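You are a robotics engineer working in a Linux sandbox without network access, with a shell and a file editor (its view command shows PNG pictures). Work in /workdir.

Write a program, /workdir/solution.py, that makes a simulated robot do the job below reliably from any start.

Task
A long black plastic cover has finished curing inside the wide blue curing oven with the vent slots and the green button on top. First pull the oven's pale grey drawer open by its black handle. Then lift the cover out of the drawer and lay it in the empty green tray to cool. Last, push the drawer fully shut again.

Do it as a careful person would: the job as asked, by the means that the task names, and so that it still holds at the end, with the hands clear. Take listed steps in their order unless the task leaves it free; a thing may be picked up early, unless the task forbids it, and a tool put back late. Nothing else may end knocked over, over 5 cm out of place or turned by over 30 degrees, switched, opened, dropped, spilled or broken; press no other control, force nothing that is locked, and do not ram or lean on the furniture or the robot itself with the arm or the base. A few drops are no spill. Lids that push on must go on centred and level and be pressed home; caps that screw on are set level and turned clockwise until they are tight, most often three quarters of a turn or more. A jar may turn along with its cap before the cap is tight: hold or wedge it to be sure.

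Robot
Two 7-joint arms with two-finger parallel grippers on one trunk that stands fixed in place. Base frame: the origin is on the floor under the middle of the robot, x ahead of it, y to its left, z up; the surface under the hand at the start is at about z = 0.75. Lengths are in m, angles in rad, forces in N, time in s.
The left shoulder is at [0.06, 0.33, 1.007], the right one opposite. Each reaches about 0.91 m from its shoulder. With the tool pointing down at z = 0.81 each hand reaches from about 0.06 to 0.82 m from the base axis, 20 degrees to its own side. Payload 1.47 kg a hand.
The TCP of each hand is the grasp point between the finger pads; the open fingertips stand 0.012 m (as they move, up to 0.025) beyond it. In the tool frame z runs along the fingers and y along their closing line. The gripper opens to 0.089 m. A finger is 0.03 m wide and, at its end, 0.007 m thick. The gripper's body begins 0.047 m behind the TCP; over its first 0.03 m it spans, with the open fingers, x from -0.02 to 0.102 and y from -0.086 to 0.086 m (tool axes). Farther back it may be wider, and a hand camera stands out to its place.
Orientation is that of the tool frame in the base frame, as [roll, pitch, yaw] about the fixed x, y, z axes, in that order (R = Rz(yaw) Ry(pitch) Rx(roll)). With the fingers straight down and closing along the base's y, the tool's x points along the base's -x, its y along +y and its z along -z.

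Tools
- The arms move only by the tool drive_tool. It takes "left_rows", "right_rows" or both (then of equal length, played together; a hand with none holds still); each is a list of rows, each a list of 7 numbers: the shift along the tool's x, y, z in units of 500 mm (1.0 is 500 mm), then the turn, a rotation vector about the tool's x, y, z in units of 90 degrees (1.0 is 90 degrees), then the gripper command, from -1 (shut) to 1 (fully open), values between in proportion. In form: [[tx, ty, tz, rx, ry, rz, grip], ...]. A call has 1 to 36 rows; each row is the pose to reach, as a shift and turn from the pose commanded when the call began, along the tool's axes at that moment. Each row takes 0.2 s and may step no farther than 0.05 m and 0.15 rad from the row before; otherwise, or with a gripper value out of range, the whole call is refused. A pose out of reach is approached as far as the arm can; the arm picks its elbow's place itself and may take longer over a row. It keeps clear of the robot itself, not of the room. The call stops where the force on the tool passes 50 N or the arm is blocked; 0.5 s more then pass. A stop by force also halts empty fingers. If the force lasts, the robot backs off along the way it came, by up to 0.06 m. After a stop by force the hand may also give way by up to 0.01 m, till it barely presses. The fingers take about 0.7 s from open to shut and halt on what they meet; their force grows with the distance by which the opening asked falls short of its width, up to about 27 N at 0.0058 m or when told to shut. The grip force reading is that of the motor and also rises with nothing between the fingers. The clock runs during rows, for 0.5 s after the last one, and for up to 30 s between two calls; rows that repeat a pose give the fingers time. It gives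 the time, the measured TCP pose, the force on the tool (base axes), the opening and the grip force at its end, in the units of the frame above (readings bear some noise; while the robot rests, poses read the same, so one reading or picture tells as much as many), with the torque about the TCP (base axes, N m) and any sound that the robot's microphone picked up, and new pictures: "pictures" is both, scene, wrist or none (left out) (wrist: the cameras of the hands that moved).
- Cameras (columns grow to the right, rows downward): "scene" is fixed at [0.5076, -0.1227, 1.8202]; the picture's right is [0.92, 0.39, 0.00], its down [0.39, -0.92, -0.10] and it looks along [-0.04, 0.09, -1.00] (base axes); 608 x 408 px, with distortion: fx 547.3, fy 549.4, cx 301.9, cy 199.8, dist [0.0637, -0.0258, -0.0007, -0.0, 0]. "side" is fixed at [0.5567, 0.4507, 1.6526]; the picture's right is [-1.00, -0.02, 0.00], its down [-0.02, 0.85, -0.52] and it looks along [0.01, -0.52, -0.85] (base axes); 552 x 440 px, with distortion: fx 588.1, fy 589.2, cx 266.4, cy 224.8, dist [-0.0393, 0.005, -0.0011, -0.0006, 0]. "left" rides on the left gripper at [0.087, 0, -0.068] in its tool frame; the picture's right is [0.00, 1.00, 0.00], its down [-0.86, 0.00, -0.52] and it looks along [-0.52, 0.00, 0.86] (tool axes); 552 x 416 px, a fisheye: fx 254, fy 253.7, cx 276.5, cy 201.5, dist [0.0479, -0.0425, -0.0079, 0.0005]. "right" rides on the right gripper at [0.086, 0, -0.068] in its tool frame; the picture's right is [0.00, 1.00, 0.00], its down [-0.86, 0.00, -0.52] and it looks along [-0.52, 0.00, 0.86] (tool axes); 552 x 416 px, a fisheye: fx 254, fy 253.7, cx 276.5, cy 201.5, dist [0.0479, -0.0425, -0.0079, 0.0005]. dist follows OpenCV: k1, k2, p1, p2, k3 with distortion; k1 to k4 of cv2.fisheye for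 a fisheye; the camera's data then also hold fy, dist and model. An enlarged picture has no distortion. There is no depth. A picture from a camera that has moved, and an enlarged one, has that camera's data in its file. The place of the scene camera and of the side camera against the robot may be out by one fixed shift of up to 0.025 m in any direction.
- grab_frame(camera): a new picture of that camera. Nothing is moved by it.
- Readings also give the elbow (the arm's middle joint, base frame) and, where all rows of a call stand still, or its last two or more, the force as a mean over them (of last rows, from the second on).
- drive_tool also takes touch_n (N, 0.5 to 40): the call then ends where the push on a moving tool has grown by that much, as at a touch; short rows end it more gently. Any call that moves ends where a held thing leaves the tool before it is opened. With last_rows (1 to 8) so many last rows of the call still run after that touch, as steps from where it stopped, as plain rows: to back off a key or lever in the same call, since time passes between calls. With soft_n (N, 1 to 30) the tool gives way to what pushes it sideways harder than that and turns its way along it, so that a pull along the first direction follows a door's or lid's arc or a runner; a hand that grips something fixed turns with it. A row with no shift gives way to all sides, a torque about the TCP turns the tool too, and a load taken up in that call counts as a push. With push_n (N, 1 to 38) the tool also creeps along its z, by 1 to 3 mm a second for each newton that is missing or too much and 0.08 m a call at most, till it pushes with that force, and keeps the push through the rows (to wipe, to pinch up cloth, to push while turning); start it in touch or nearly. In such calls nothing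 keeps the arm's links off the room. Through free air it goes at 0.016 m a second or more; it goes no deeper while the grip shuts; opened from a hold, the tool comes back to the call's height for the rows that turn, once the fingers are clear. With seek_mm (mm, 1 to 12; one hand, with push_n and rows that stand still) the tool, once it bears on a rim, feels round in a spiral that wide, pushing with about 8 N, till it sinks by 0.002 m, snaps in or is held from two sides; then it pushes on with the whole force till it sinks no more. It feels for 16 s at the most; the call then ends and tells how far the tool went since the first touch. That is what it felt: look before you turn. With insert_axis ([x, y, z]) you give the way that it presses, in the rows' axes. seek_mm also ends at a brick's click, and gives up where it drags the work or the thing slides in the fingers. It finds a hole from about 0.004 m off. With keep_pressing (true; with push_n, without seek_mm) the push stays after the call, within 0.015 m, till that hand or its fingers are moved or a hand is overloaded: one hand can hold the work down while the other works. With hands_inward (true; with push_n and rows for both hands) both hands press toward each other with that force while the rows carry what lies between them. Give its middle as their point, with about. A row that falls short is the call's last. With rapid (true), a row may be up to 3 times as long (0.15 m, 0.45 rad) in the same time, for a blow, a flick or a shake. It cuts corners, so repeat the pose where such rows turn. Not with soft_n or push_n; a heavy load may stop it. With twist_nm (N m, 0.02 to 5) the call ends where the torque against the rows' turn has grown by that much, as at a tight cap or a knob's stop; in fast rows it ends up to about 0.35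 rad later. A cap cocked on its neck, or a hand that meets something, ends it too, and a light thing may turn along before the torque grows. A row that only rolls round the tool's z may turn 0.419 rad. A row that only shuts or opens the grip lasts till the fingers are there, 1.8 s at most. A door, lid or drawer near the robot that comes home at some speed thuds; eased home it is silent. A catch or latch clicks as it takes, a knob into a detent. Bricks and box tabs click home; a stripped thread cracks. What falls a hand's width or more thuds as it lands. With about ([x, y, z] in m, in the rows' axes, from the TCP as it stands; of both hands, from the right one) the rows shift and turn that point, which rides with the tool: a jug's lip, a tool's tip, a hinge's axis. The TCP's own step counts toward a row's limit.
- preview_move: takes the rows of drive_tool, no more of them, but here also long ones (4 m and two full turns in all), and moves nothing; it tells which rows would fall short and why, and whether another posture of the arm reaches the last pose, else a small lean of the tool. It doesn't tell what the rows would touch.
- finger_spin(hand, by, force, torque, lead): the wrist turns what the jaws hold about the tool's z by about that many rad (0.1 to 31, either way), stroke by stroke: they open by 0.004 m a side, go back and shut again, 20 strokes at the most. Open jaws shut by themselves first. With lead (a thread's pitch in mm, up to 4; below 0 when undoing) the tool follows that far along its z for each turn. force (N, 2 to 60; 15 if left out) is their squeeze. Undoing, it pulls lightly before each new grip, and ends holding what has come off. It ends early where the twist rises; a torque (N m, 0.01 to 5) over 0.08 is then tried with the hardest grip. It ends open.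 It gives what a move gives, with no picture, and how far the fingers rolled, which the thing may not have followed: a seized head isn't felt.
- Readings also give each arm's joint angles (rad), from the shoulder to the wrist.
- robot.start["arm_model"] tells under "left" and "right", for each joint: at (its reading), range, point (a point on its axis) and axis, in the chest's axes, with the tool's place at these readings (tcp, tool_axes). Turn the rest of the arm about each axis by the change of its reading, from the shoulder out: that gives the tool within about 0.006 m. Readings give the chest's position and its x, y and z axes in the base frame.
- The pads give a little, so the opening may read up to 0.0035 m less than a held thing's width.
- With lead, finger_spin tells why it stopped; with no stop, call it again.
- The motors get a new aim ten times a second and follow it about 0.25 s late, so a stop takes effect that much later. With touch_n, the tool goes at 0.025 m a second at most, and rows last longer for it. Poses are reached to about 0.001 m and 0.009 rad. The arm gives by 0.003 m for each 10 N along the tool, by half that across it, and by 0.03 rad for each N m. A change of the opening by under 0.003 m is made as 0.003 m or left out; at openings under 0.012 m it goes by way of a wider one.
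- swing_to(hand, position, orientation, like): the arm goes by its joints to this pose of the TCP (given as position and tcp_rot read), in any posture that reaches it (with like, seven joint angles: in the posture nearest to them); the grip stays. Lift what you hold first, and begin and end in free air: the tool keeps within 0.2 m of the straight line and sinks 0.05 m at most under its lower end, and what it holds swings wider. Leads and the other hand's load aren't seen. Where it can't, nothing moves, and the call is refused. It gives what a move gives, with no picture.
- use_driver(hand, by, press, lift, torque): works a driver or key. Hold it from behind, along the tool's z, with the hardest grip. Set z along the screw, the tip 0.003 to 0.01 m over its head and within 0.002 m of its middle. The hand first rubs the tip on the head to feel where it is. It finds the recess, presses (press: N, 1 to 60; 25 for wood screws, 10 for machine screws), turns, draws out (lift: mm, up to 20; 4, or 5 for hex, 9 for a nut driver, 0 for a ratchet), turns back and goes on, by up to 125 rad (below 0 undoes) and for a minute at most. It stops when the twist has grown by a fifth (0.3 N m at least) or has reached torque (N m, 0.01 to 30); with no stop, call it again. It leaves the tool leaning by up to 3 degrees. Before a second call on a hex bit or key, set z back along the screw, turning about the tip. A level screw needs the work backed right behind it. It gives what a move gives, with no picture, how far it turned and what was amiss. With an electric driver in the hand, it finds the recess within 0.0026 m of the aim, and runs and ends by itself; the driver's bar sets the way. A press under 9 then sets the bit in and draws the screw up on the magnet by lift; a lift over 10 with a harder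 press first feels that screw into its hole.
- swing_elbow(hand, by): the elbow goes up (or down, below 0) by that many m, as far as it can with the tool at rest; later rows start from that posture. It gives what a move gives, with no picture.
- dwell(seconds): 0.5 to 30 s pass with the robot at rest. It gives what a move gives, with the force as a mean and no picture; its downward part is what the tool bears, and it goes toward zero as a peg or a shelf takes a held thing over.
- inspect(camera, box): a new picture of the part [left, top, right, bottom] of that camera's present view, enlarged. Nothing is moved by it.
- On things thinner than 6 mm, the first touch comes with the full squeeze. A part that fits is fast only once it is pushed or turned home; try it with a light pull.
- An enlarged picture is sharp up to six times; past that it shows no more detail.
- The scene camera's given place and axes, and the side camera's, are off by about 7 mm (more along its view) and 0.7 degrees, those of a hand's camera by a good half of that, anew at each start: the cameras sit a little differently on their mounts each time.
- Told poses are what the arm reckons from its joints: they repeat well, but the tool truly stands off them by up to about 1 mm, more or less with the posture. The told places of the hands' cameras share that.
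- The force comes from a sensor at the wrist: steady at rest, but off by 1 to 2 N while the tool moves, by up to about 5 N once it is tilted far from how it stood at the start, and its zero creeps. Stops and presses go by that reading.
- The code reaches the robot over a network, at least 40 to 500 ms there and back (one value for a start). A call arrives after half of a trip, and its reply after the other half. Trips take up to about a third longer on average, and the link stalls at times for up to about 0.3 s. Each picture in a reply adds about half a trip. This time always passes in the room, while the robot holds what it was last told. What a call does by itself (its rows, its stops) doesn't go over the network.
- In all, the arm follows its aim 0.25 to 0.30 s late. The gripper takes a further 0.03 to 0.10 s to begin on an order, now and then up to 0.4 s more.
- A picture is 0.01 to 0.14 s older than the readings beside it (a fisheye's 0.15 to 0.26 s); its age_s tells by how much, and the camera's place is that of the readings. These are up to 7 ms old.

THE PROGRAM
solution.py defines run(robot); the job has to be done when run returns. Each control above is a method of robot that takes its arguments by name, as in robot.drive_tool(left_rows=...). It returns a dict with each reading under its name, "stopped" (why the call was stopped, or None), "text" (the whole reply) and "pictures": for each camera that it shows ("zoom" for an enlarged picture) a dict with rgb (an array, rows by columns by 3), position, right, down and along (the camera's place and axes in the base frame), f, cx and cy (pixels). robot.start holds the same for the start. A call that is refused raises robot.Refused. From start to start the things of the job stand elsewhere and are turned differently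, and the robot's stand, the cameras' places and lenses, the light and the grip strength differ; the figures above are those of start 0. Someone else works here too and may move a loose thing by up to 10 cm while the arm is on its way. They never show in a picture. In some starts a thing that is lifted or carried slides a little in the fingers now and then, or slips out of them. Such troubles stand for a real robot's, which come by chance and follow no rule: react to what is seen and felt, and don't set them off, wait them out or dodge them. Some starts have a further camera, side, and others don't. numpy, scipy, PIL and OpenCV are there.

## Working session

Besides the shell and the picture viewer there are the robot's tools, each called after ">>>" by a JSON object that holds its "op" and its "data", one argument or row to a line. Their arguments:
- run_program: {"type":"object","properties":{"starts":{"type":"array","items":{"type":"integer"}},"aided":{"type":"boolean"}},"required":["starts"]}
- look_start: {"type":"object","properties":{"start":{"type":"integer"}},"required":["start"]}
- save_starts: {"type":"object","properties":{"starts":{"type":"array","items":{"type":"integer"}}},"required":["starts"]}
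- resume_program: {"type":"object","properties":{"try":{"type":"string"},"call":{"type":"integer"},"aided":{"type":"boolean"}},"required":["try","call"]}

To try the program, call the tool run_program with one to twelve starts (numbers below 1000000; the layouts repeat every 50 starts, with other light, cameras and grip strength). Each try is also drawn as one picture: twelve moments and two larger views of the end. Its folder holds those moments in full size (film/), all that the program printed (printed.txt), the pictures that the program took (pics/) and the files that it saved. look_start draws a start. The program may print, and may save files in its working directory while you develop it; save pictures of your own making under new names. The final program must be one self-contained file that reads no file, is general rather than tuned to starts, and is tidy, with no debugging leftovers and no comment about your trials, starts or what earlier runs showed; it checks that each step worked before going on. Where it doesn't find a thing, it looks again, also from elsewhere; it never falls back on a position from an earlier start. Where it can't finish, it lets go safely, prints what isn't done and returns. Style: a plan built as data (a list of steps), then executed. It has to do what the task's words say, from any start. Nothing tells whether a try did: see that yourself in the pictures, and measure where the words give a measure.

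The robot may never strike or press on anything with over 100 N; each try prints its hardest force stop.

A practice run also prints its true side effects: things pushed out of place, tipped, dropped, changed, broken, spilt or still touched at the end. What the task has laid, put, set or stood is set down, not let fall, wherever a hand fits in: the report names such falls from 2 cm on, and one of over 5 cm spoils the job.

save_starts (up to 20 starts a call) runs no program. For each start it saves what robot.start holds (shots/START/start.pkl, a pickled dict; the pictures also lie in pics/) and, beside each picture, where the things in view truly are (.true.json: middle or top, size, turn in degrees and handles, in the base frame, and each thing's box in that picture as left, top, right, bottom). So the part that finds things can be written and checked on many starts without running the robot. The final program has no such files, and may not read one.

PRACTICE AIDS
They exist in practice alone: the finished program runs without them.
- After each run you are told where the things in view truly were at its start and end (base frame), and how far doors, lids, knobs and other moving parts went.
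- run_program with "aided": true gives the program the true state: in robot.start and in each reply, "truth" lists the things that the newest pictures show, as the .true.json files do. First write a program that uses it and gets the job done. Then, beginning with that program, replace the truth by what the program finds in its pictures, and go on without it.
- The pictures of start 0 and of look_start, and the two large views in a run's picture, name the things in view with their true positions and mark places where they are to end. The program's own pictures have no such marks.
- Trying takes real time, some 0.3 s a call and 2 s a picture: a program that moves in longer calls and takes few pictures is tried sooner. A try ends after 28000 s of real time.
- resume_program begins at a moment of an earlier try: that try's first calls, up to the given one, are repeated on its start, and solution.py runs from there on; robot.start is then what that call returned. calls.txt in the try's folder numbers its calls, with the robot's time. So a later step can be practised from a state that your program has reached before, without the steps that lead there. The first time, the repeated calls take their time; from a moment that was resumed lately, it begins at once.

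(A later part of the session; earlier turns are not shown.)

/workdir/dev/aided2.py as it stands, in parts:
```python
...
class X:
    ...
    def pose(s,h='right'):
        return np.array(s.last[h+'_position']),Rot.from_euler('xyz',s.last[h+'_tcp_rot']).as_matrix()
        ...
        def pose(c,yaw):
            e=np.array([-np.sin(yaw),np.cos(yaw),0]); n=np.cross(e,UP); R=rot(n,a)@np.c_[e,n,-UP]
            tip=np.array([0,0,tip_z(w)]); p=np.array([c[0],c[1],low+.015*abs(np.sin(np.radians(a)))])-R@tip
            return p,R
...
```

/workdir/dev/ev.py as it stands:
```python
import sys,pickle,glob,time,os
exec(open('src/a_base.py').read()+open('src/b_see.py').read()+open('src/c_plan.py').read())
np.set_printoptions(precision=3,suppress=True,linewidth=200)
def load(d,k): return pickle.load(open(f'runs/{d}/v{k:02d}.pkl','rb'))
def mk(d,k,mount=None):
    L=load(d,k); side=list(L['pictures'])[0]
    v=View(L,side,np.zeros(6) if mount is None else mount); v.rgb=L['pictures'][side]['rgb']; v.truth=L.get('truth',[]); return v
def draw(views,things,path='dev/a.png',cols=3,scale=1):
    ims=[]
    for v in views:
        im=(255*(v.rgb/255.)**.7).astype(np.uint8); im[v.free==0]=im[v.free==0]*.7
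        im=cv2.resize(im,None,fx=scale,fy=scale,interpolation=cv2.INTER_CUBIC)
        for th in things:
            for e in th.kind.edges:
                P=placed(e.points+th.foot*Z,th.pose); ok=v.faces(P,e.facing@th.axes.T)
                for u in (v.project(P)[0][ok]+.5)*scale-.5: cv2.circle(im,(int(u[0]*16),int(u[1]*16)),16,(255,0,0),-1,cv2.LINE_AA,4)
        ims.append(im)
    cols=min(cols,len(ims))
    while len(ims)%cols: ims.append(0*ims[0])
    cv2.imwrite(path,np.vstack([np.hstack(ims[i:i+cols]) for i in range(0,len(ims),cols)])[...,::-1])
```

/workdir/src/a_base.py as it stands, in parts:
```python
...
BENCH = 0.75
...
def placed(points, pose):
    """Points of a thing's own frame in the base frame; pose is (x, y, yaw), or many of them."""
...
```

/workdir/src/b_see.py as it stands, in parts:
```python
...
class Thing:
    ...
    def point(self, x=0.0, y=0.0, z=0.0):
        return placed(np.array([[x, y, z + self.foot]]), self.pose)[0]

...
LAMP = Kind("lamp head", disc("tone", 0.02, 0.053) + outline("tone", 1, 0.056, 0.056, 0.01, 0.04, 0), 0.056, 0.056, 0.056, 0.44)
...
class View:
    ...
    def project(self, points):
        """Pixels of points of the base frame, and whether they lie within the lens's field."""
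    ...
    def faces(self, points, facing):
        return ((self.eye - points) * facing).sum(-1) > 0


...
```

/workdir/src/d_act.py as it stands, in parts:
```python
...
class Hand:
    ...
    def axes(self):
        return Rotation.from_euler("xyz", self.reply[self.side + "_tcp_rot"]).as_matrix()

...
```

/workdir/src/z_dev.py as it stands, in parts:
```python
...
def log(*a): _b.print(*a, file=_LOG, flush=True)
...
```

View /workdir/runs/014_start21/film.png

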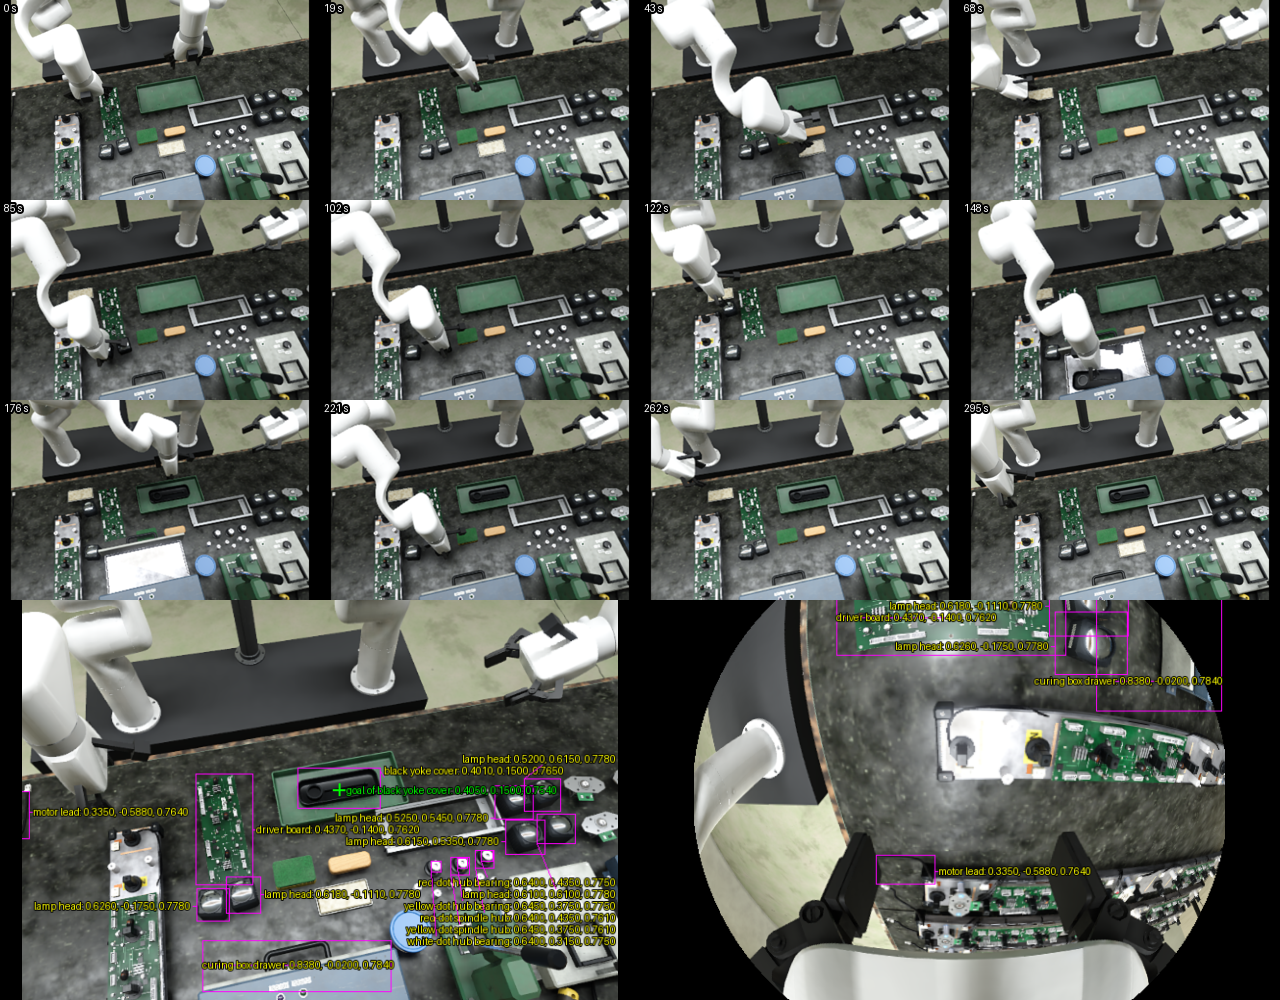

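```bash
cd /workdir && grep VIEW runs/014_start21/log.txt | cut -c1-70 | tr '\n' ';' ; cat >> dev/ev.py <<'EOF'
import re
def mounts(d):
    M=re.findall(r'\[\[(-?[\d.]+(?:, -?[\d.]+){5})\]\]',open(f'runs/{d}/log.txt').read())
    M=[np.array(eval(m))*1e-3 for m in M]; return M[-2],M[-1]
NAMES={'oven':'curing box drawer','cover':'black yoke cover','tray':'green pass tray','pad':'alcohol pad','lamp head':'lamp head','sponge':'sponge','brush':'board brush','circuit board':'driver board'}
def true_things(v,kind):
    return [Thing(kind,np.r_[t['centre'][:2],np.radians(t.get('yaw',90)-(0 if kind.name in('tray','circuit board') else 90))],t['foot_top_z'][0] if 'foot_top_z' in t else BENCH) for t in v.truth if t['name']==NAMES[kind.name] and 'centre' in t]
def crop(v,th,size=70,out=260,things=None):
    c=v.project(th.point(0,0,th.kind.height/2))[0]; s=out/(2*size)
    M=np.array([[s,0,out/2-s*c[0]],[0,s,out/2-s*c[1]]])
    im=cv2.warpAffine((255*(v.rgb/255.)**.55).astype(np.uint8),M,(out,out),flags=cv2.INTER_CUBIC)
    for t in things or [th]:
      for e in t.kind.edges:
        P=placed(e.points+t.foot*Z,t.pose); ok=v.faces(P,e.facing@t.axes.T)
        for u in v.project(P)[0][ok]@M[:,:2].T+M[:,2]: cv2.circle(im,(int(u[0]*16),int(u[1]*16)),20,(255,0,0),-1,cv2.LINE_AA,4)
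    return im
def sheet(ims,cols=5,path='dev/a.png'):
    while len(ims)%cols: ims.append(0*ims[0])
    cv2.imwrite(path,np.vstack([np.hstack(ims[i:i+cols]) for i in range(0,len(ims),cols)])[...,::-1])
EOF
cat > dev/t1.py <<'EOF'
exec(open('dev/ev.py').read())
d='014_start21'; m,_=mounts(d); ims=[]
for k in (2,3,5,11,12,13,14,22,23,24):
    v=mk(d,k,m); L=true_things(v,LAMP)
    if not L: continue
    th=min(L,key=lambda t:np.hypot(*(t.pose[:2]-v.tool[0][:2])))
    ims.append(crop(v,th,size=.055*254/np.linalg.norm(v.eye-th.point(0,0,.04)),out=280))
sheet(ims)
EOF
python3 dev/t1.py
```

```text
VIEW 0 call 3 survey/find_oven/look_from/view right;VIEW 1 call 5 survey/find_oven/look_from/view right;VIEW 2 call 7 survey/look_down/look_from/view right;VIEW 3 call 9 survey/look_down/look_from/view right;VIEW 4 call 11 survey/look_down/look_from/view right;VIEW 5 call 13 survey/look_down/look_from/view right;VIEW 6 call 15 survey/view left;VIEW 7 call 17 set_aside/look_down/look_from/view right;VIEW 8 call 19 set_aside/look_down/look_from/view right;VIEW 9 call 22 set_aside/shift/take/look_from/view right;VIEW 10 call 35 set_aside/shift/view right;VIEW 11 call 38 set_aside/shift/take/look_from/view right;VIEW 12 call 50 set_aside/shift/view right;VIEW 13 call 53 set_aside/shift/take/look_from/view right;VIEW 14 call 65 set_aside/shift/view right;VIEW 15 call 77 move_cover/find_cover/look_down/look_from/view right;VIEW 16 call 79 move_cover/take/look_from/view right;VIEW 17 call 88 move_cover/check_tray/view left;VIEW 18 call 95 move_cover/find_cover/look_down/look_from/view right;VIEW 19 call 96 move_cover/view right;VIEW 20 call 98 shut_drawer/look_at_drawer/look_from/view right;VIEW 21 call 106 shut_drawer/look_at_drawer/look_from/view right;VIEW 22 call 108 put_back/shift/take/look_from/view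 right;VIEW 23 call 120 put_back/shift/view right;VIEW 24 call 123 put_back/shift/take/look_from/view right;VIEW 25 call 125 put_back/shift/take/look_from/view right;VIEW 26 call 127 put_back/shift/take/look_from/view right;VIEW 27 call 129 put_back/shift/take/look_from/view right;VIEW 28 call 142 put_back/shift/view right;VIEW 29 call 146 put_back/shift/take/look_from/view right;VIEW 30 call 158 put_back/shift/view right;
```

View /workdir/dev/a.png

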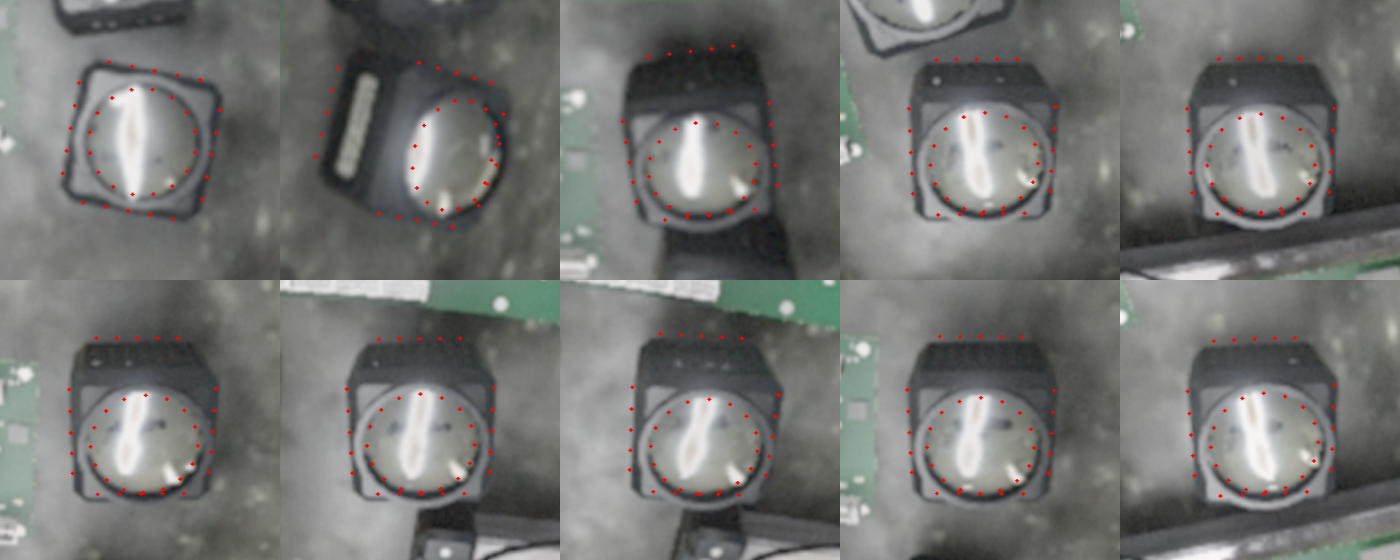

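>>> {"op": "run_program", "data": {
  "starts": [76,79,56,51,75,72,73,64],
  "aided": true
}}

```text
start 76: the program ran to its end; ended at 358 s after 211 calls; force stops 0; side effects: head was pushed out of place; picture: runs/015_start76/film.png
truly, at the start (base frame, m): curing box drawer middle [0.888, -0.07, 0.784], slid to 0.0 (shut 0.0, open 0.17); black yoke cover middle [0.94, -0.124, 0.78], turned 123.0 degrees; green pass tray top [0.451, 0.1, 0.754], turned 0.0 degrees; green pass tray middle [0.451, 0.1, 0.765], turned 0.0 degrees; driver board middle [0.483, -0.19, 0.762], turned -88.0 degrees; board brush middle [0.641, 0.08, 0.767], turned -90.0 degrees; sponge middle [0.636, -0.045, 0.765]; white-dot hub bearing middle [0.69, 0.265, 0.775], slid to 0.0 (shut 0.0, open 0.007); white-dot spindle hub middle [0.69, 0.265, 0.761], turned -90.0 degrees; alcohol pad middle [0.707, 0.05, 0.757], turned -90.0 degrees; lamp head middle [0.671, -0.225, 0.778], turned -100.0 degrees; lamp head middle [0.661, -0.15, 0.778], turned -82.0 degrees; white spacer middle [0.728, 0.212, 0.768], turned -90.0 degrees; yellow-dot hub bearing middle [0.695, 0.325, 0.775], slid to 0.0 (shut 0.0, open 0.007); yellow-dot spindle hub middle [0.695, 0.325, 0.761], turned -90.0 degrees; white spacer middle [0.749, 0.249, 0.768], turned -90.0 degrees
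truly, at the end (base frame, m): curing box drawer middle [0.888, -0.07, 0.784], slid to -0.0 (shut 0.0, open 0.17); black yoke cover middle [0.454, 0.1, 0.765], turned 89.0 degrees; green pass tray top [0.451, 0.1, 0.754], turned 0.0 degrees; driver board middle [0.483, -0.19, 0.762], turned -88.0 degrees; lamp head middle [0.575, 0.495, 0.778], turned -84.0 degrees; lamp head middle [0.673, -0.227, 0.778], turned 170.0 degrees; lamp head middle [0.662, -0.149, 0.778], turned -83.0 degrees; lamp head middle [0.57, 0.565, 0.778], turned -84.0 degrees; lamp head middle [0.665, 0.485, 0.778], turned -87.0 degrees; red-dot hub bearing middle [0.69, 0.385, 0.775], slid to 0.0 (shut 0.0, open 0.007); yellow-dot hub bearing middle [0.695, 0.325, 0.775], slid to 0.0 (shut 0.0, open 0.007); red-dot spindle hub middle [0.69, 0.385, 0.761], turned -90.0 degrees; lamp head middle [0.66, 0.56, 0.778], turned -101.0 degrees; yellow-dot spindle hub middle [0.695, 0.325, 0.761], turned -90.0 degrees; white-dot hub bearing middle [0.69, 0.265, 0.775], slid to 0.0 (shut 0.0, open 0.007); sponge middle [0.636, -0.045, 0.765]
truly, parts that move: curing box drawer slides from 0 (shut) to 170 (open) mm: 0 at the start, 0 to 170 on the way, -0 at the end; white-dot hub bearing slides from 0 (shut) to 7 (open) mm: 0 at the start, 0 to 0 on the way, 0 at the end; yellow-dot hub bearing slides from 0 (shut) to 7 (open) mm: 0 at the start, 0 to 0 on the way, 0 at the end; motor pinion turns from 0 (shut) to 360 (open) degrees: -0 at the start, -0 to -0 on the way, -0 at the end; curing box start button slides from 0 (shut) to 4 (open) mm: -0 at the start, -0 to -0 on the way, -0 at the end; red-dot hub bearing slides from 0 (shut) to 7 (open) mm: 0 at the start, 0 to 0 on the way, 0 at the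 end; press ram slides from 0 (shut) to 50 (open) mm: 0 at the start, 0 to 0 on the way, 0 at the end; press lever turns from 0 (shut) to 110 (open) degrees: -0 at the start, -0 to -0 on the way, -0 at the end
set the lamp head out of the drawer's way: stopped in row 1 (right hand): the held thing left the tool; the commanded pose is now the measured one
put the lamp head back: stopped in row 4 (right hand): the held thing left the tool; the commanded pose is now the measured one
put the lamp head back: the lamp head is not where it was
put the lamp head back: the lamp head does not rest on the bench there

start 79: the program ran to its end; ended at 360 s after 218 calls; force stops 0; side effects: head was pushed out of place; picture: runs/015_start79/film.png
truly, at the start (base frame, m): curing box drawer middle [0.838, -0.07, 0.784], slid to 0.0 (shut 0.0, open 0.17); black yoke cover middle [0.874, -0.036, 0.78], turned -82.0 degrees; green pass tray top [0.404, 0.1, 0.754], turned 0.0 degrees; green pass tray middle [0.404, 0.1, 0.765], turned 0.0 degrees; driver board middle [0.436, -0.19, 0.762], turned -88.0 degrees; board brush middle [0.594, 0.08, 0.767], turned -90.0 degrees; white-dot hub bearing middle [0.64, 0.265, 0.775], slid to 0.0 (shut 0.0, open 0.007); lamp head middle [0.624, -0.225, 0.778], turned -100.0 degrees; lamp head middle [0.614, -0.15, 0.778], turned -82.0 degrees; white-dot spindle hub middle [0.64, 0.265, 0.761], turned -90.0 degrees; sponge middle [0.589, -0.045, 0.765]; white spacer middle [0.678, 0.212, 0.768], turned -90.0 degrees; alcohol pad middle [0.66, 0.05, 0.757], turned -90.0 degrees; yellow-dot hub bearing middle [0.645, 0.325, 0.775], slid to 0.0 (shut 0.0, open 0.007); yellow-dot spindle hub middle [0.645, 0.325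, 0.761], turned -90.0 degrees; white spacer middle [0.699, 0.249, 0.768], turned -90.0 degrees
truly, at the end (base frame, m): curing box drawer middle [0.838, -0.07, 0.784], slid to -0.0 (shut 0.0, open 0.17); black yoke cover middle [0.4, 0.103, 0.765], turned -91.0 degrees; green pass tray top [0.404, 0.1, 0.754], turned 0.0 degrees; driver board middle [0.437, -0.195, 0.762], turned -90.0 degrees; lamp head middle [0.623, -0.231, 0.778], turned -101.0 degrees; lamp head middle [0.616, -0.149, 0.778], turned 7.0 degrees; lamp head middle [0.525, 0.495, 0.778], turned -84.0 degrees; lamp head middle [0.52, 0.565, 0.778], turned -84.0 degrees; lamp head middle [0.615, 0.485, 0.778], turned -87.0 degrees; red-dot hub bearing middle [0.64, 0.385, 0.775], slid to 0.0 (shut 0.0, open 0.007); sponge middle [0.589, -0.045, 0.765]; yellow-dot hub bearing middle [0.645, 0.325, 0.775], slid to 0.0 (shut 0.0, open 0.007); red-dot spindle hub middle [0.64, 0.385, 0.761], turned -90.0 degrees; lamp head middle [0.61, 0.56, 0.778], turned -101.0 degrees; yellow-dot spindle hub middle [0.645, 0.325, 0.761], turned -90.0 degrees; white-dot hub bearing middle [0.64, 0.265, 0.775], slid to 0.0 (shut 0.0, open 0.007)
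truly, parts that move: curing box drawer slides from 0 (shut) to 170 (open) mm: 0 at the start, 0 to 152 on the way, -0 at the end; white-dot hub bearing slides from 0 (shut) to 7 (open) mm: 0 at the start, 0 to 0 on the way, 0 at the end; yellow-dot hub bearing slides from 0 (shut) to 7 (open) mm: 0 at the start, 0 to 0 on the way, 0 at the end; motor pinion turns from 0 (shut) to 360 (open) degrees: -0 at the start, -0 to -0 on the way, -0 at the end; red-dot hub bearing slides from 0 (shut) to 7 (open) mm: 0 at the start, 0 to 0 on the way, 0 at the end; curing box start button slides from 0 (shut) to 4 (open) mm: -0 at the start, -0 to -0 on the way, -0 at the end; press ram slides from 0 (shut) to 50 (open) mm: 0 at the start, 0 to 0 on the way, 0 at the end; press lever turns from 0 (shut) to 110 (open) degrees: -0 at the start, -0 to -0 on the way, -0 at the end
set the lamp head out of the drawer's way: stopped in row 4 (right hand): the held thing left the tool; the commanded pose is now the measured one
put the lamp head back: stopped in row 8 (right hand): the held thing left the tool; the commanded pose is now the measured one
put the lamp head back: the fingers missed the lamp head
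put the lamp head back: the lamp head does not rest on the bench there

start 56: the program ran to its end; ended at 374 s after 198 calls; force stops 0; side effects: none; picture: runs/015_start56/film.png
truly, at the start (base frame, m): curing box drawer middle [0.888, -0.12, 0.784], slid to 0.0 (shut 0.0, open 0.17); black yoke cover middle [0.922, -0.096, 0.78], turned -93.0 degrees; green pass tray top [0.447, 0.05, 0.754], turned 0.0 degrees; green pass tray middle [0.447, 0.05, 0.765], turned 0.0 degrees; white-dot hub bearing middle [0.69, 0.215, 0.775], slid to 0.0 (shut 0.0, open 0.007); board brush middle [0.637, 0.03, 0.767], turned -90.0 degrees; white-dot spindle hub middle [0.69, 0.215, 0.761], turned -90.0 degrees; yellow-dot hub bearing middle [0.695, 0.275, 0.775], slid to 0.0 (shut 0.0, open 0.007); driver board middle [0.479, -0.24, 0.762], turned -88.0 degrees; white spacer middle [0.728, 0.162, 0.768], turned -90.0 degrees; yellow-dot spindle hub middle [0.695, 0.275, 0.761], turned -90.0 degrees; red-dot hub bearing middle [0.69, 0.335, 0.775], slid to 0.0 (shut 0.0, open 0.007); white spacer middle [0.737, 0.241, 0.768], turned -90.0 degrees; white spacer middle [0.749, 0.199, 0.768], turned -90.0 degrees; red-dot spindle hub middle [0.69, 0.335, 0.761], turned -90.0 degrees; alcohol pad middle [0.703, 0.0, 0.757], turned -90.0 degrees
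truly, at the end (base frame, m): curing box drawer middle [0.888, -0.12, 0.784], slid to -0.0 (shut 0.0, open 0.17); black yoke cover middle [0.452, 0.047, 0.765], turned -90.0 degrees; green pass tray top [0.447, 0.05, 0.754], turned 0.0 degrees; driver board middle [0.482, -0.22, 0.762], turned -89.0 degrees; lamp head middle [0.668, -0.275, 0.778], turned -100.0 degrees; lamp head middle [0.575, 0.445, 0.778], turned -84.0 degrees; lamp head middle [0.66, -0.198, 0.778], turned -81.0 degrees; sponge middle [0.632, -0.095, 0.765]; lamp head middle [0.665, 0.435, 0.778], turned -87.0 degrees; red-dot hub bearing middle [0.69, 0.335, 0.775], slid to 0.0 (shut 0.0, open 0.007); red-dot spindle hub middle [0.69, 0.335, 0.761], turned -90.0 degrees; yellow-dot spindle hub middle [0.695, 0.275, 0.761], turned -90.0 degrees; white-dot hub bearing middle [0.69, 0.215, 0.775], slid to 0.0 (shut 0.0, open 0.007); white-dot spindle hub middle [0.69, 0.215, 0.761], turned -90.0 degrees; white spacer middle [0.733, 0.302, 0.768], turned -90.0 degrees; white spacer middle [0.747, 0.328, 0.768], turned -90.0 degrees
truly, parts that move: curing box drawer slides from 0 (shut) to 170 (open) mm: 0 at the start, 0 to 170 on the way, -0 at the end; white-dot hub bearing slides from 0 (shut) to 7 (open) mm: 0 at the start, 0 to 0 on the way, 0 at the end; yellow-dot hub bearing slides from 0 (shut) to 7 (open) mm: 0 at the start, 0 to 0 on the way, 0 at the end; red-dot hub bearing slides from 0 (shut) to 7 (open) mm: 0 at the start, 0 to 0 on the way, 0 at the end; motor pinion turns from 0 (shut) to 360 (open) degrees: -0 at the start, -0 to -0 on the way, -0 at the end; curing box start button slides from 0 (shut) to 4 (open) mm: -0 at the start, -0 to -0 on the way, -0 at the end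; press ram slides from 0 (shut) to 50 (open) mm: 0 at the start, 0 to 0 on the way, 0 at the end; press lever turns from 0 (shut) to 110 (open) degrees: -0 at the start, -0 to -0 on the way, -0 at the end
put the lamp head back: the lamp head does not rest on the bench there
put the lamp head back: stopped in row 4 (right hand): the held thing left the tool; the commanded pose is now the measured one
put the lamp head back: the lamp head is not where it was
put the lamp head back: the lamp head does not rest on the bench there
put the lamp head back: the lamp head is not where it was

start 51: the program ran to its end; ended at 288 s after 156 calls; force stops 0; side effects: none; picture: runs/015_start51/film.png
truly, at the start (base frame, m): curing box drawer middle [0.888, -0.02, 0.784], slid to 0.0 (shut 0.0, open 0.17); black yoke cover middle [0.952, -0.066, 0.78], turned -92.0 degrees; green pass tray top [0.442, 0.15, 0.754], turned 0.0 degrees; green pass tray middle [0.442, 0.15, 0.765], turned 0.0 degrees; driver board middle [0.474, -0.14, 0.762], turned -88.0 degrees; board brush middle [0.632, 0.13, 0.767], turned -90.0 degrees; lamp head middle [0.662, -0.175, 0.778], turned -100.0 degrees; sponge middle [0.627, 0.005, 0.765]; white-dot hub bearing middle [0.69, 0.315, 0.775], slid to 0.0 (shut 0.0, open 0.007); lamp head middle [0.652, -0.1, 0.778], turned -82.0 degrees; alcohol pad middle [0.698, 0.1, 0.757], turned -90.0 degrees; white-dot spindle hub middle [0.69, 0.315, 0.761], turned -90.0 degrees; white spacer middle [0.728, 0.262, 0.768], turned -90.0 degrees; yellow-dot hub bearing middle [0.695, 0.375, 0.775], slid to 0.0 (shut 0.0, open 0.007); yellow-dot spindle hub middle [0.695, 0.375, 0.761], turned -90.0 degrees; white spacer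 middle [0.749, 0.299, 0.768], turned -90.0 degrees
truly, at the end (base frame, m): curing box drawer middle [0.888, -0.02, 0.784], slid to -0.0 (shut 0.0, open 0.17); black yoke cover middle [0.436, 0.148, 0.765], turned -91.0 degrees; green pass tray top [0.442, 0.15, 0.754], turned 0.0 degrees; driver board middle [0.474, -0.14, 0.762], turned -88.0 degrees; lamp head middle [0.575, 0.545, 0.778], turned -84.0 degrees; lamp head middle [0.664, -0.176, 0.778], turned -100.0 degrees; lamp head middle [0.57, 0.615, 0.778], turned -84.0 degrees; lamp head middle [0.654, -0.101, 0.778], turned -82.0 degrees; lamp head middle [0.665, 0.535, 0.778], turned -87.0 degrees; red-dot hub bearing middle [0.69, 0.435, 0.775], slid to 0.0 (shut 0.0, open 0.007); motor lead middle [0.385, -0.588, 0.764]; yellow-dot hub bearing middle [0.695, 0.375, 0.775], slid to 0.0 (shut 0.0, open 0.007); red-dot spindle hub middle [0.69, 0.435, 0.761], turned -90.0 degrees; lamp head middle [0.66, 0.61, 0.778], turned -101.0 degrees; yellow-dot spindle hub middle [0.695, 0.375, 0.761], turned -90.0 degrees; white-dot hub bearing middle [0.69, 0.315, 0.775], slid to 0.0 (shut 0.0, open 0.007)
truly, parts that move: curing box drawer slides from 0 (shut) to 170 (open) mm: 0 at the start, 0 to 170 on the way, -0 at the end; white-dot hub bearing slides from 0 (shut) to 7 (open) mm: 0 at the start, 0 to 0 on the way, 0 at the end; yellow-dot hub bearing slides from 0 (shut) to 7 (open) mm: 0 at the start, 0 to 0 on the way, 0 at the end; red-dot hub bearing slides from 0 (shut) to 7 (open) mm: 0 at the start, 0 to 0 on the way, 0 at the end; curing box start button slides from 0 (shut) to 4 (open) mm: -0 at the start, -0 to -0 on the way, -0 at the end; press ram slides from 0 (shut) to 50 (open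) mm: 0 at the start, 0 to 0 on the way, 0 at the end; press lever turns from 0 (shut) to 110 (open) degrees: -0 at the start, -0 to -0 on the way, -0 at the end

start 75: the program ran to its end; ended at 281 s after 169 calls; force stops 0; side effects: none; picture: runs/015_start75/film.png
truly, at the start (base frame, m): curing box drawer middle [0.888, -0.07, 0.784], slid to 0.0 (shut 0.0, open 0.17); green pass tray top [0.435, 0.1, 0.754], turned 0.0 degrees; green pass tray middle [0.435, 0.1, 0.765], turned 0.0 degrees; driver board middle [0.467, -0.19, 0.762], turned -88.0 degrees; board brush middle [0.625, 0.08, 0.767], turned -90.0 degrees; white-dot hub bearing middle [0.69, 0.265, 0.775], slid to 0.0 (shut 0.0, open 0.007); lamp head middle [0.655, -0.225, 0.778], turned -100.0 degrees; lamp head middle [0.645, -0.15, 0.778], turned -82.0 degrees; white-dot spindle hub middle [0.69, 0.265, 0.761], turned -90.0 degrees; yellow-dot hub bearing middle [0.695, 0.325, 0.775], slid to 0.0 (shut 0.0, open 0.007); yellow-dot spindle hub middle [0.695, 0.325, 0.761], turned -90.0 degrees; white spacer middle [0.728, 0.212, 0.768], turned -90.0 degrees; red-dot hub bearing middle [0.69, 0.385, 0.775], slid to 0.0 (shut 0.0, open 0.007); sponge middle [0.62, -0.045, 0.765]; white spacer middle [0.737, 0.291, 0.768], turned -90.0 degrees; red-dot spindle hub middle [0.69, 0.385, 0.761], turned -90.0 degrees
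truly, at the end (base frame, m): curing box drawer middle [0.888, -0.07, 0.784], slid to -0.0 (shut 0.0, open 0.17); black yoke cover middle [0.436, 0.1, 0.765], turned -90.0 degrees; green pass tray top [0.435, 0.1, 0.754], turned 0.0 degrees; driver board middle [0.467, -0.19, 0.762], turned -88.0 degrees; lamp head middle [0.657, -0.228, 0.778], turned -101.0 degrees; lamp head middle [0.575, 0.495, 0.778], turned -84.0 degrees; lamp head middle [0.647, -0.152, 0.778], turned -83.0 degrees; lamp head middle [0.57, 0.565, 0.778], turned -84.0 degrees; lamp head middle [0.665, 0.485, 0.778], turned -87.0 degrees; red-dot hub bearing middle [0.69, 0.385, 0.775], slid to 0.0 (shut 0.0, open 0.007); sponge middle [0.62, -0.045, 0.765]; yellow-dot hub bearing middle [0.695, 0.325, 0.775], slid to 0.0 (shut 0.0, open 0.007); red-dot spindle hub middle [0.69, 0.385, 0.761], turned -90.0 degrees; lamp head middle [0.66, 0.56, 0.778], turned -101.0 degrees; yellow-dot spindle hub middle [0.695, 0.325, 0.761], turned -90.0 degrees; white-dot hub bearing middle [0.69, 0.265, 0.775], slid to 0.0 (shut 0.0, open 0.007)
truly, parts that move: curing box drawer slides from 0 (shut) to 170 (open) mm: 0 at the start, 0 to 154.1 on the way, -0 at the end; white-dot hub bearing slides from 0 (shut) to 7 (open) mm: 0 at the start, 0 to 0 on the way, 0 at the end; yellow-dot hub bearing slides from 0 (shut) to 7 (open) mm: 0 at the start, 0 to 0 on the way, 0 at the end; red-dot hub bearing slides from 0 (shut) to 7 (open) mm: 0 at the start, 0 to 0 on the way, 0 at the end; motor pinion turns from 0 (shut) to 360 (open) degrees: -0 at the start, -0 to -0 on the way, -0 at the end; curing box start button slides from 0 (shut) to 4 (open) mm: -0 at the start, -0 to -0 on the way, -0 at the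 end; press ram slides from 0 (shut) to 50 (open) mm: 0 at the start, 0 to 0 on the way, 0 at the end; press lever turns from 0 (shut) to 110 (open) degrees: -0 at the start, -0 to -0 on the way, -0 at the end
set the pad out of the drawer's way: the fingers met something on their way down to the pad

start 72: the program ran to its end; ended at 281 s after 164 calls; force stops 0; side effects: none; picture: runs/015_start72/film.png
truly, at the start (base frame, m): curing box drawer middle [0.938, -0.12, 0.784], slid to 0.0 (shut 0.0, open 0.17); black yoke cover middle [0.988, -0.134, 0.78], turned -116.0 degrees; green pass tray top [0.479, 0.05, 0.754], turned 0.0 degrees; driver board middle [0.511, -0.24, 0.762], turned -88.0 degrees; green pass tray middle [0.479, 0.05, 0.765], turned 0.0 degrees; lamp head middle [0.689, -0.2, 0.778], turned -82.0 degrees; lamp head middle [0.699, -0.275, 0.778], turned -100.0 degrees; sponge middle [0.664, -0.095, 0.765]; board brush middle [0.669, 0.03, 0.767], turned -90.0 degrees; alcohol pad middle [0.735, 0.0, 0.757], turned -90.0 degrees; white-dot hub bearing middle [0.74, 0.215, 0.775], slid to 0.0 (shut 0.0, open 0.007); white-dot spindle hub middle [0.74, 0.215, 0.761], turned -90.0 degrees; white spacer middle [0.778, 0.162, 0.768], turned -90.0 degrees; yellow-dot hub bearing middle [0.745, 0.275, 0.775], slid to 0.0 (shut 0.0, open 0.007); yellow-dot spindle hub middle [0.745, 0.275, 0.761], turned -90.0 degrees; white spacer middle [0.799, 0.199, 0.768], turned -90.0 degrees
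truly, at the end (base frame, m): curing box drawer middle [0.938, -0.12, 0.784], slid to -0.0 (shut 0.0, open 0.17); black yoke cover middle [0.479, 0.05, 0.765], turned -89.0 degrees; green pass tray top [0.479, 0.05, 0.754], turned 0.0 degrees; driver board middle [0.511, -0.24, 0.762], turned -88.0 degrees; lamp head middle [0.625, 0.445, 0.778], turned -84.0 degrees; lamp head middle [0.699, -0.277, 0.778], turned -100.0 degrees; lamp head middle [0.692, -0.213, 0.778], turned -85.0 degrees; lamp head middle [0.62, 0.515, 0.778], turned -84.0 degrees; lamp head middle [0.715, 0.435, 0.778], turned -87.0 degrees; sponge middle [0.664, -0.095, 0.765]; red-dot hub bearing middle [0.74, 0.335, 0.775], slid to 0.0 (shut 0.0, open 0.007); yellow-dot hub bearing middle [0.745, 0.275, 0.775], slid to 0.0 (shut 0.0, open 0.007); red-dot spindle hub middle [0.74, 0.335, 0.761], turned -90.0 degrees; lamp head middle [0.71, 0.51, 0.778], turned -101.0 degrees; yellow-dot spindle hub middle [0.745, 0.275, 0.761], turned -90.0 degrees; white-dot hub bearing middle [0.74, 0.215, 0.775], slid to 0.0 (shut 0.0, open 0.007)
truly, parts that move: curing box drawer slides from 0 (shut) to 170 (open) mm: 0 at the start, 0 to 170 on the way, -0 at the end; white-dot hub bearing slides from 0 (shut) to 7 (open) mm: 0 at the start, 0 to 0 on the way, 0 at the end; yellow-dot hub bearing slides from 0 (shut) to 7 (open) mm: 0 at the start, 0 to 0 on the way, 0 at the end; motor pinion turns from 0 (shut) to 360 (open) degrees: -0 at the start, -0 to -0 on the way, -0 at the end; curing box start button slides from 0 (shut) to 4 (open) mm: -0 at the start, -0 to -0 on the way, -0 at the end; red-dot hub bearing slides from 0 (shut) to 7 (open) mm: 0 at the start, 0 to 0 on the way, 0 at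 the end; press ram slides from 0 (shut) to 50 (open) mm: 0 at the start, 0 to 0 on the way, 0 at the end; press lever turns from 0 (shut) to 110 (open) degrees: -0 at the start, -0 to -0 on the way, -0 at the end

start 73: the program ran to its end; ended at 203 s after 121 calls; force stops 1, the hardest at 53 N; side effects: alcohol dish was pushed out of place; head was pushed out of place; picture: runs/015_start73/film.png
truly, at the start (base frame, m): curing box drawer middle [0.938, -0.12, 0.784], slid to 0.0 (shut 0.0, open 0.17); black yoke cover middle [0.947, -0.126, 0.78], turned -92.0 degrees; green pass tray top [0.464, 0.05, 0.754], turned 0.0 degrees; green pass tray middle [0.464, 0.05, 0.765], turned 0.0 degrees; driver board middle [0.496, -0.24, 0.762], turned -88.0 degrees; board brush middle [0.654, 0.03, 0.767], turned -90.0 degrees; lamp head middle [0.674, -0.2, 0.778], turned -82.0 degrees; white-dot hub bearing middle [0.74, 0.215, 0.775], slid to 0.0 (shut 0.0, open 0.007); white-dot spindle hub middle [0.74, 0.215, 0.761], turned -90.0 degrees; lamp head middle [0.684, -0.275, 0.778], turned -100.0 degrees; sponge middle [0.649, -0.095, 0.765]; alcohol pad middle [0.72, 0.0, 0.757], turned -90.0 degrees; yellow-dot hub bearing middle [0.745, 0.275, 0.775], slid to 0.0 (shut 0.0, open 0.007); yellow-dot spindle hub middle [0.745, 0.275, 0.761], turned -90.0 degrees; white spacer middle [0.778, 0.162, 0.768], turned -90.0 degrees; lamp head middle [0.625, 0.445, 0.778], turned -84.0 degrees
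truly, at the end (base frame, m): curing box drawer middle [0.77, -0.12, 0.784], slid to 0.1681 (shut 0.0, open 0.17); black yoke cover middle [0.466, 0.045, 0.765], turned -90.0 degrees; green pass tray top [0.464, 0.05, 0.754], turned 0.0 degrees; lamp head middle [0.535, -0.144, 0.778], turned -81.0 degrees; sponge middle [0.649, -0.095, 0.765]; board brush middle [0.654, 0.03, 0.767], turned -90.0 degrees; driver board middle [0.496, -0.24, 0.762], turned -88.0 degrees; lamp head middle [0.684, -0.275, 0.778], turned -100.0 degrees; green pass tray middle [0.464, 0.05, 0.765], turned 0.0 degrees; alcohol pad middle [0.439, -0.373, 0.757], turned -90.0 degrees; lamp head middle [0.625, 0.445, 0.778], turned -84.0 degrees; curing box start button middle [0.94, -0.24, 0.88], slid to -0.0 (shut 0.0, open 0.004); white spacer middle [0.778, 0.162, 0.768], turned -90.0 degrees; lamp head middle [0.62, 0.515, 0.778], turned -84.0 degrees; lid middle [0.865, 0.115, 0.791], turned -90.0 degrees; white-dot hub bearing middle [0.74, 0.215, 0.775], slid to 0.0 (shut 0.0, open 0.007)
truly, parts that move: curing box drawer slides from 0 (shut) to 170 (open) mm: 0 at the start, 0 to 170 on the way, 168.1 at the end; white-dot hub bearing slides from 0 (shut) to 7 (open) mm: 0 at the start, 0 to 0 on the way, 0 at the end; yellow-dot hub bearing slides from 0 (shut) to 7 (open) mm: 0 at the start, 0 to 0 on the way, 0 at the end; motor pinion turns from 0 (shut) to 360 (open) degrees: -0 at the start, -0 to -0 on the way, -0 at the end; curing box start button slides from 0 (shut) to 4 (open) mm: -0 at the start, -0 to -0 on the way, -0 at the end; red-dot hub bearing slides from 0 (shut) to 7 (open) mm: 0 at the start, 0 to 0 on the way, 0 at the end; press ram slides from 0 (shut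) to 50 (open) mm: 0 at the start, 0 to 0 on the way, 0 at the end
lay the cover in the green tray: the hand did not get where it was sent
lay the cover in the green tray: stopped in row 7 (right hand): the force on the tool passed its limit at 53 N (the readings are from after the stop); the commanded pose is now the measured one
push the drawer shut: the drawer's front was not seen
push the drawer shut: the drawer's front was not seen
push the drawer shut: the drawer's front was not seen
push the drawer shut: the drawer's front was not seen
push the drawer shut: the drawer's front was not seen
Not done: push the drawer shut
Not done: put the lamp head back
Not done: put the pad back
Not done: take the hand clear

start 64: the program ran to its end; ended at 242 s after 125 calls; force stops 0; side effects: none; picture: runs/015_start64/film.png
truly, at the start (base frame, m): curing box drawer middle [0.888, -0.02, 0.784], slid to 0.0 (shut 0.0, open 0.17); black yoke cover middle [0.941, -0.061, 0.78], turned 89.0 degrees; green pass tray top [0.401, 0.15, 0.754], turned 0.0 degrees; lamp head middle [0.621, -0.175, 0.778], turned -100.0 degrees; green pass tray middle [0.401, 0.15, 0.765], turned 0.0 degrees; lamp head middle [0.611, -0.1, 0.778], turned -82.0 degrees; board brush middle [0.591, 0.13, 0.767], turned -90.0 degrees; driver board middle [0.433, -0.14, 0.762], turned -88.0 degrees; sponge middle [0.586, 0.005, 0.765]; alcohol pad middle [0.657, 0.1, 0.757], turned -90.0 degrees; curing box start button middle [0.89, -0.14, 0.88], slid to -0.0 (shut 0.0, open 0.004); white-dot hub bearing middle [0.69, 0.315, 0.775], slid to 0.0 (shut 0.0, open 0.007); white-dot spindle hub middle [0.69, 0.315, 0.761], turned -90.0 degrees; white spacer middle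 [0.728, 0.262, 0.768], turned -90.0 degrees; yellow-dot hub bearing middle [0.695, 0.375, 0.775], slid to 0.0 (shut 0.0, open 0.007); yellow-dot spindle hub middle [0.695, 0.375, 0.761], turned -90.0 degrees
truly, at the end (base frame, m): curing box drawer middle [0.888, -0.02, 0.784], slid to -0.0 (shut 0.0, open 0.17); black yoke cover middle [0.406, 0.149, 0.765], turned 90.0 degrees; green pass tray top [0.401, 0.15, 0.754], turned 0.0 degrees; driver board middle [0.433, -0.14, 0.762], turned -88.0 degrees; lamp head middle [0.621, -0.175, 0.778], turned -100.0 degrees; lamp head middle [0.614, -0.101, 0.778], turned -82.0 degrees; lamp head middle [0.575, 0.545, 0.778], turned -84.0 degrees; lamp head middle [0.57, 0.615, 0.778], turned -84.0 degrees; motor lead middle [0.385, -0.588, 0.764]; lamp head middle [0.665, 0.535, 0.778], turned -87.0 degrees; red-dot hub bearing middle [0.69, 0.435, 0.775], slid to 0.0 (shut 0.0, open 0.007); sponge middle [0.586, 0.005, 0.765]; white connector middle [0.295, -0.586, 0.753], turned 178.0 degrees; lamp head middle [0.66, 0.61, 0.778], turned -101.0 degrees; yellow-dot hub bearing middle [0.695, 0.375, 0.775], slid to 0.0 (shut 0.0, open 0.007); red-dot spindle hub middle [0.69, 0.435, 0.761], turned -90.0 degrees
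truly, parts that move: curing box drawer slides from 0 (shut) to 170 (open) mm: 0 at the start, 0 to 170 on the way, -0 at the end; curing box start button slides from 0 (shut) to 4 (open) mm: -0 at the start, -0 to -0 on the way, -0 at the end; white-dot hub bearing slides from 0 (shut) to 7 (open) mm: 0 at the start, 0 to 0 on the way, 0 at the end; yellow-dot hub bearing slides from 0 (shut) to 7 (open) mm: 0 at the start, 0 to 0 on the way, 0 at the end; red-dot hub bearing slides from 0 (shut) to 7 (open) mm: 0 at the start, 0 to 0 on the way, 0 at the end; press ram slides from 0 (shut) to 50 (open) mm: 0 at the start, 0 to 0 on the way, 0 at the end; press lever turns from 0 (shut) to 110 (open) degrees: -0 at the start, -0 to -0 on the way, -0 at the end
```

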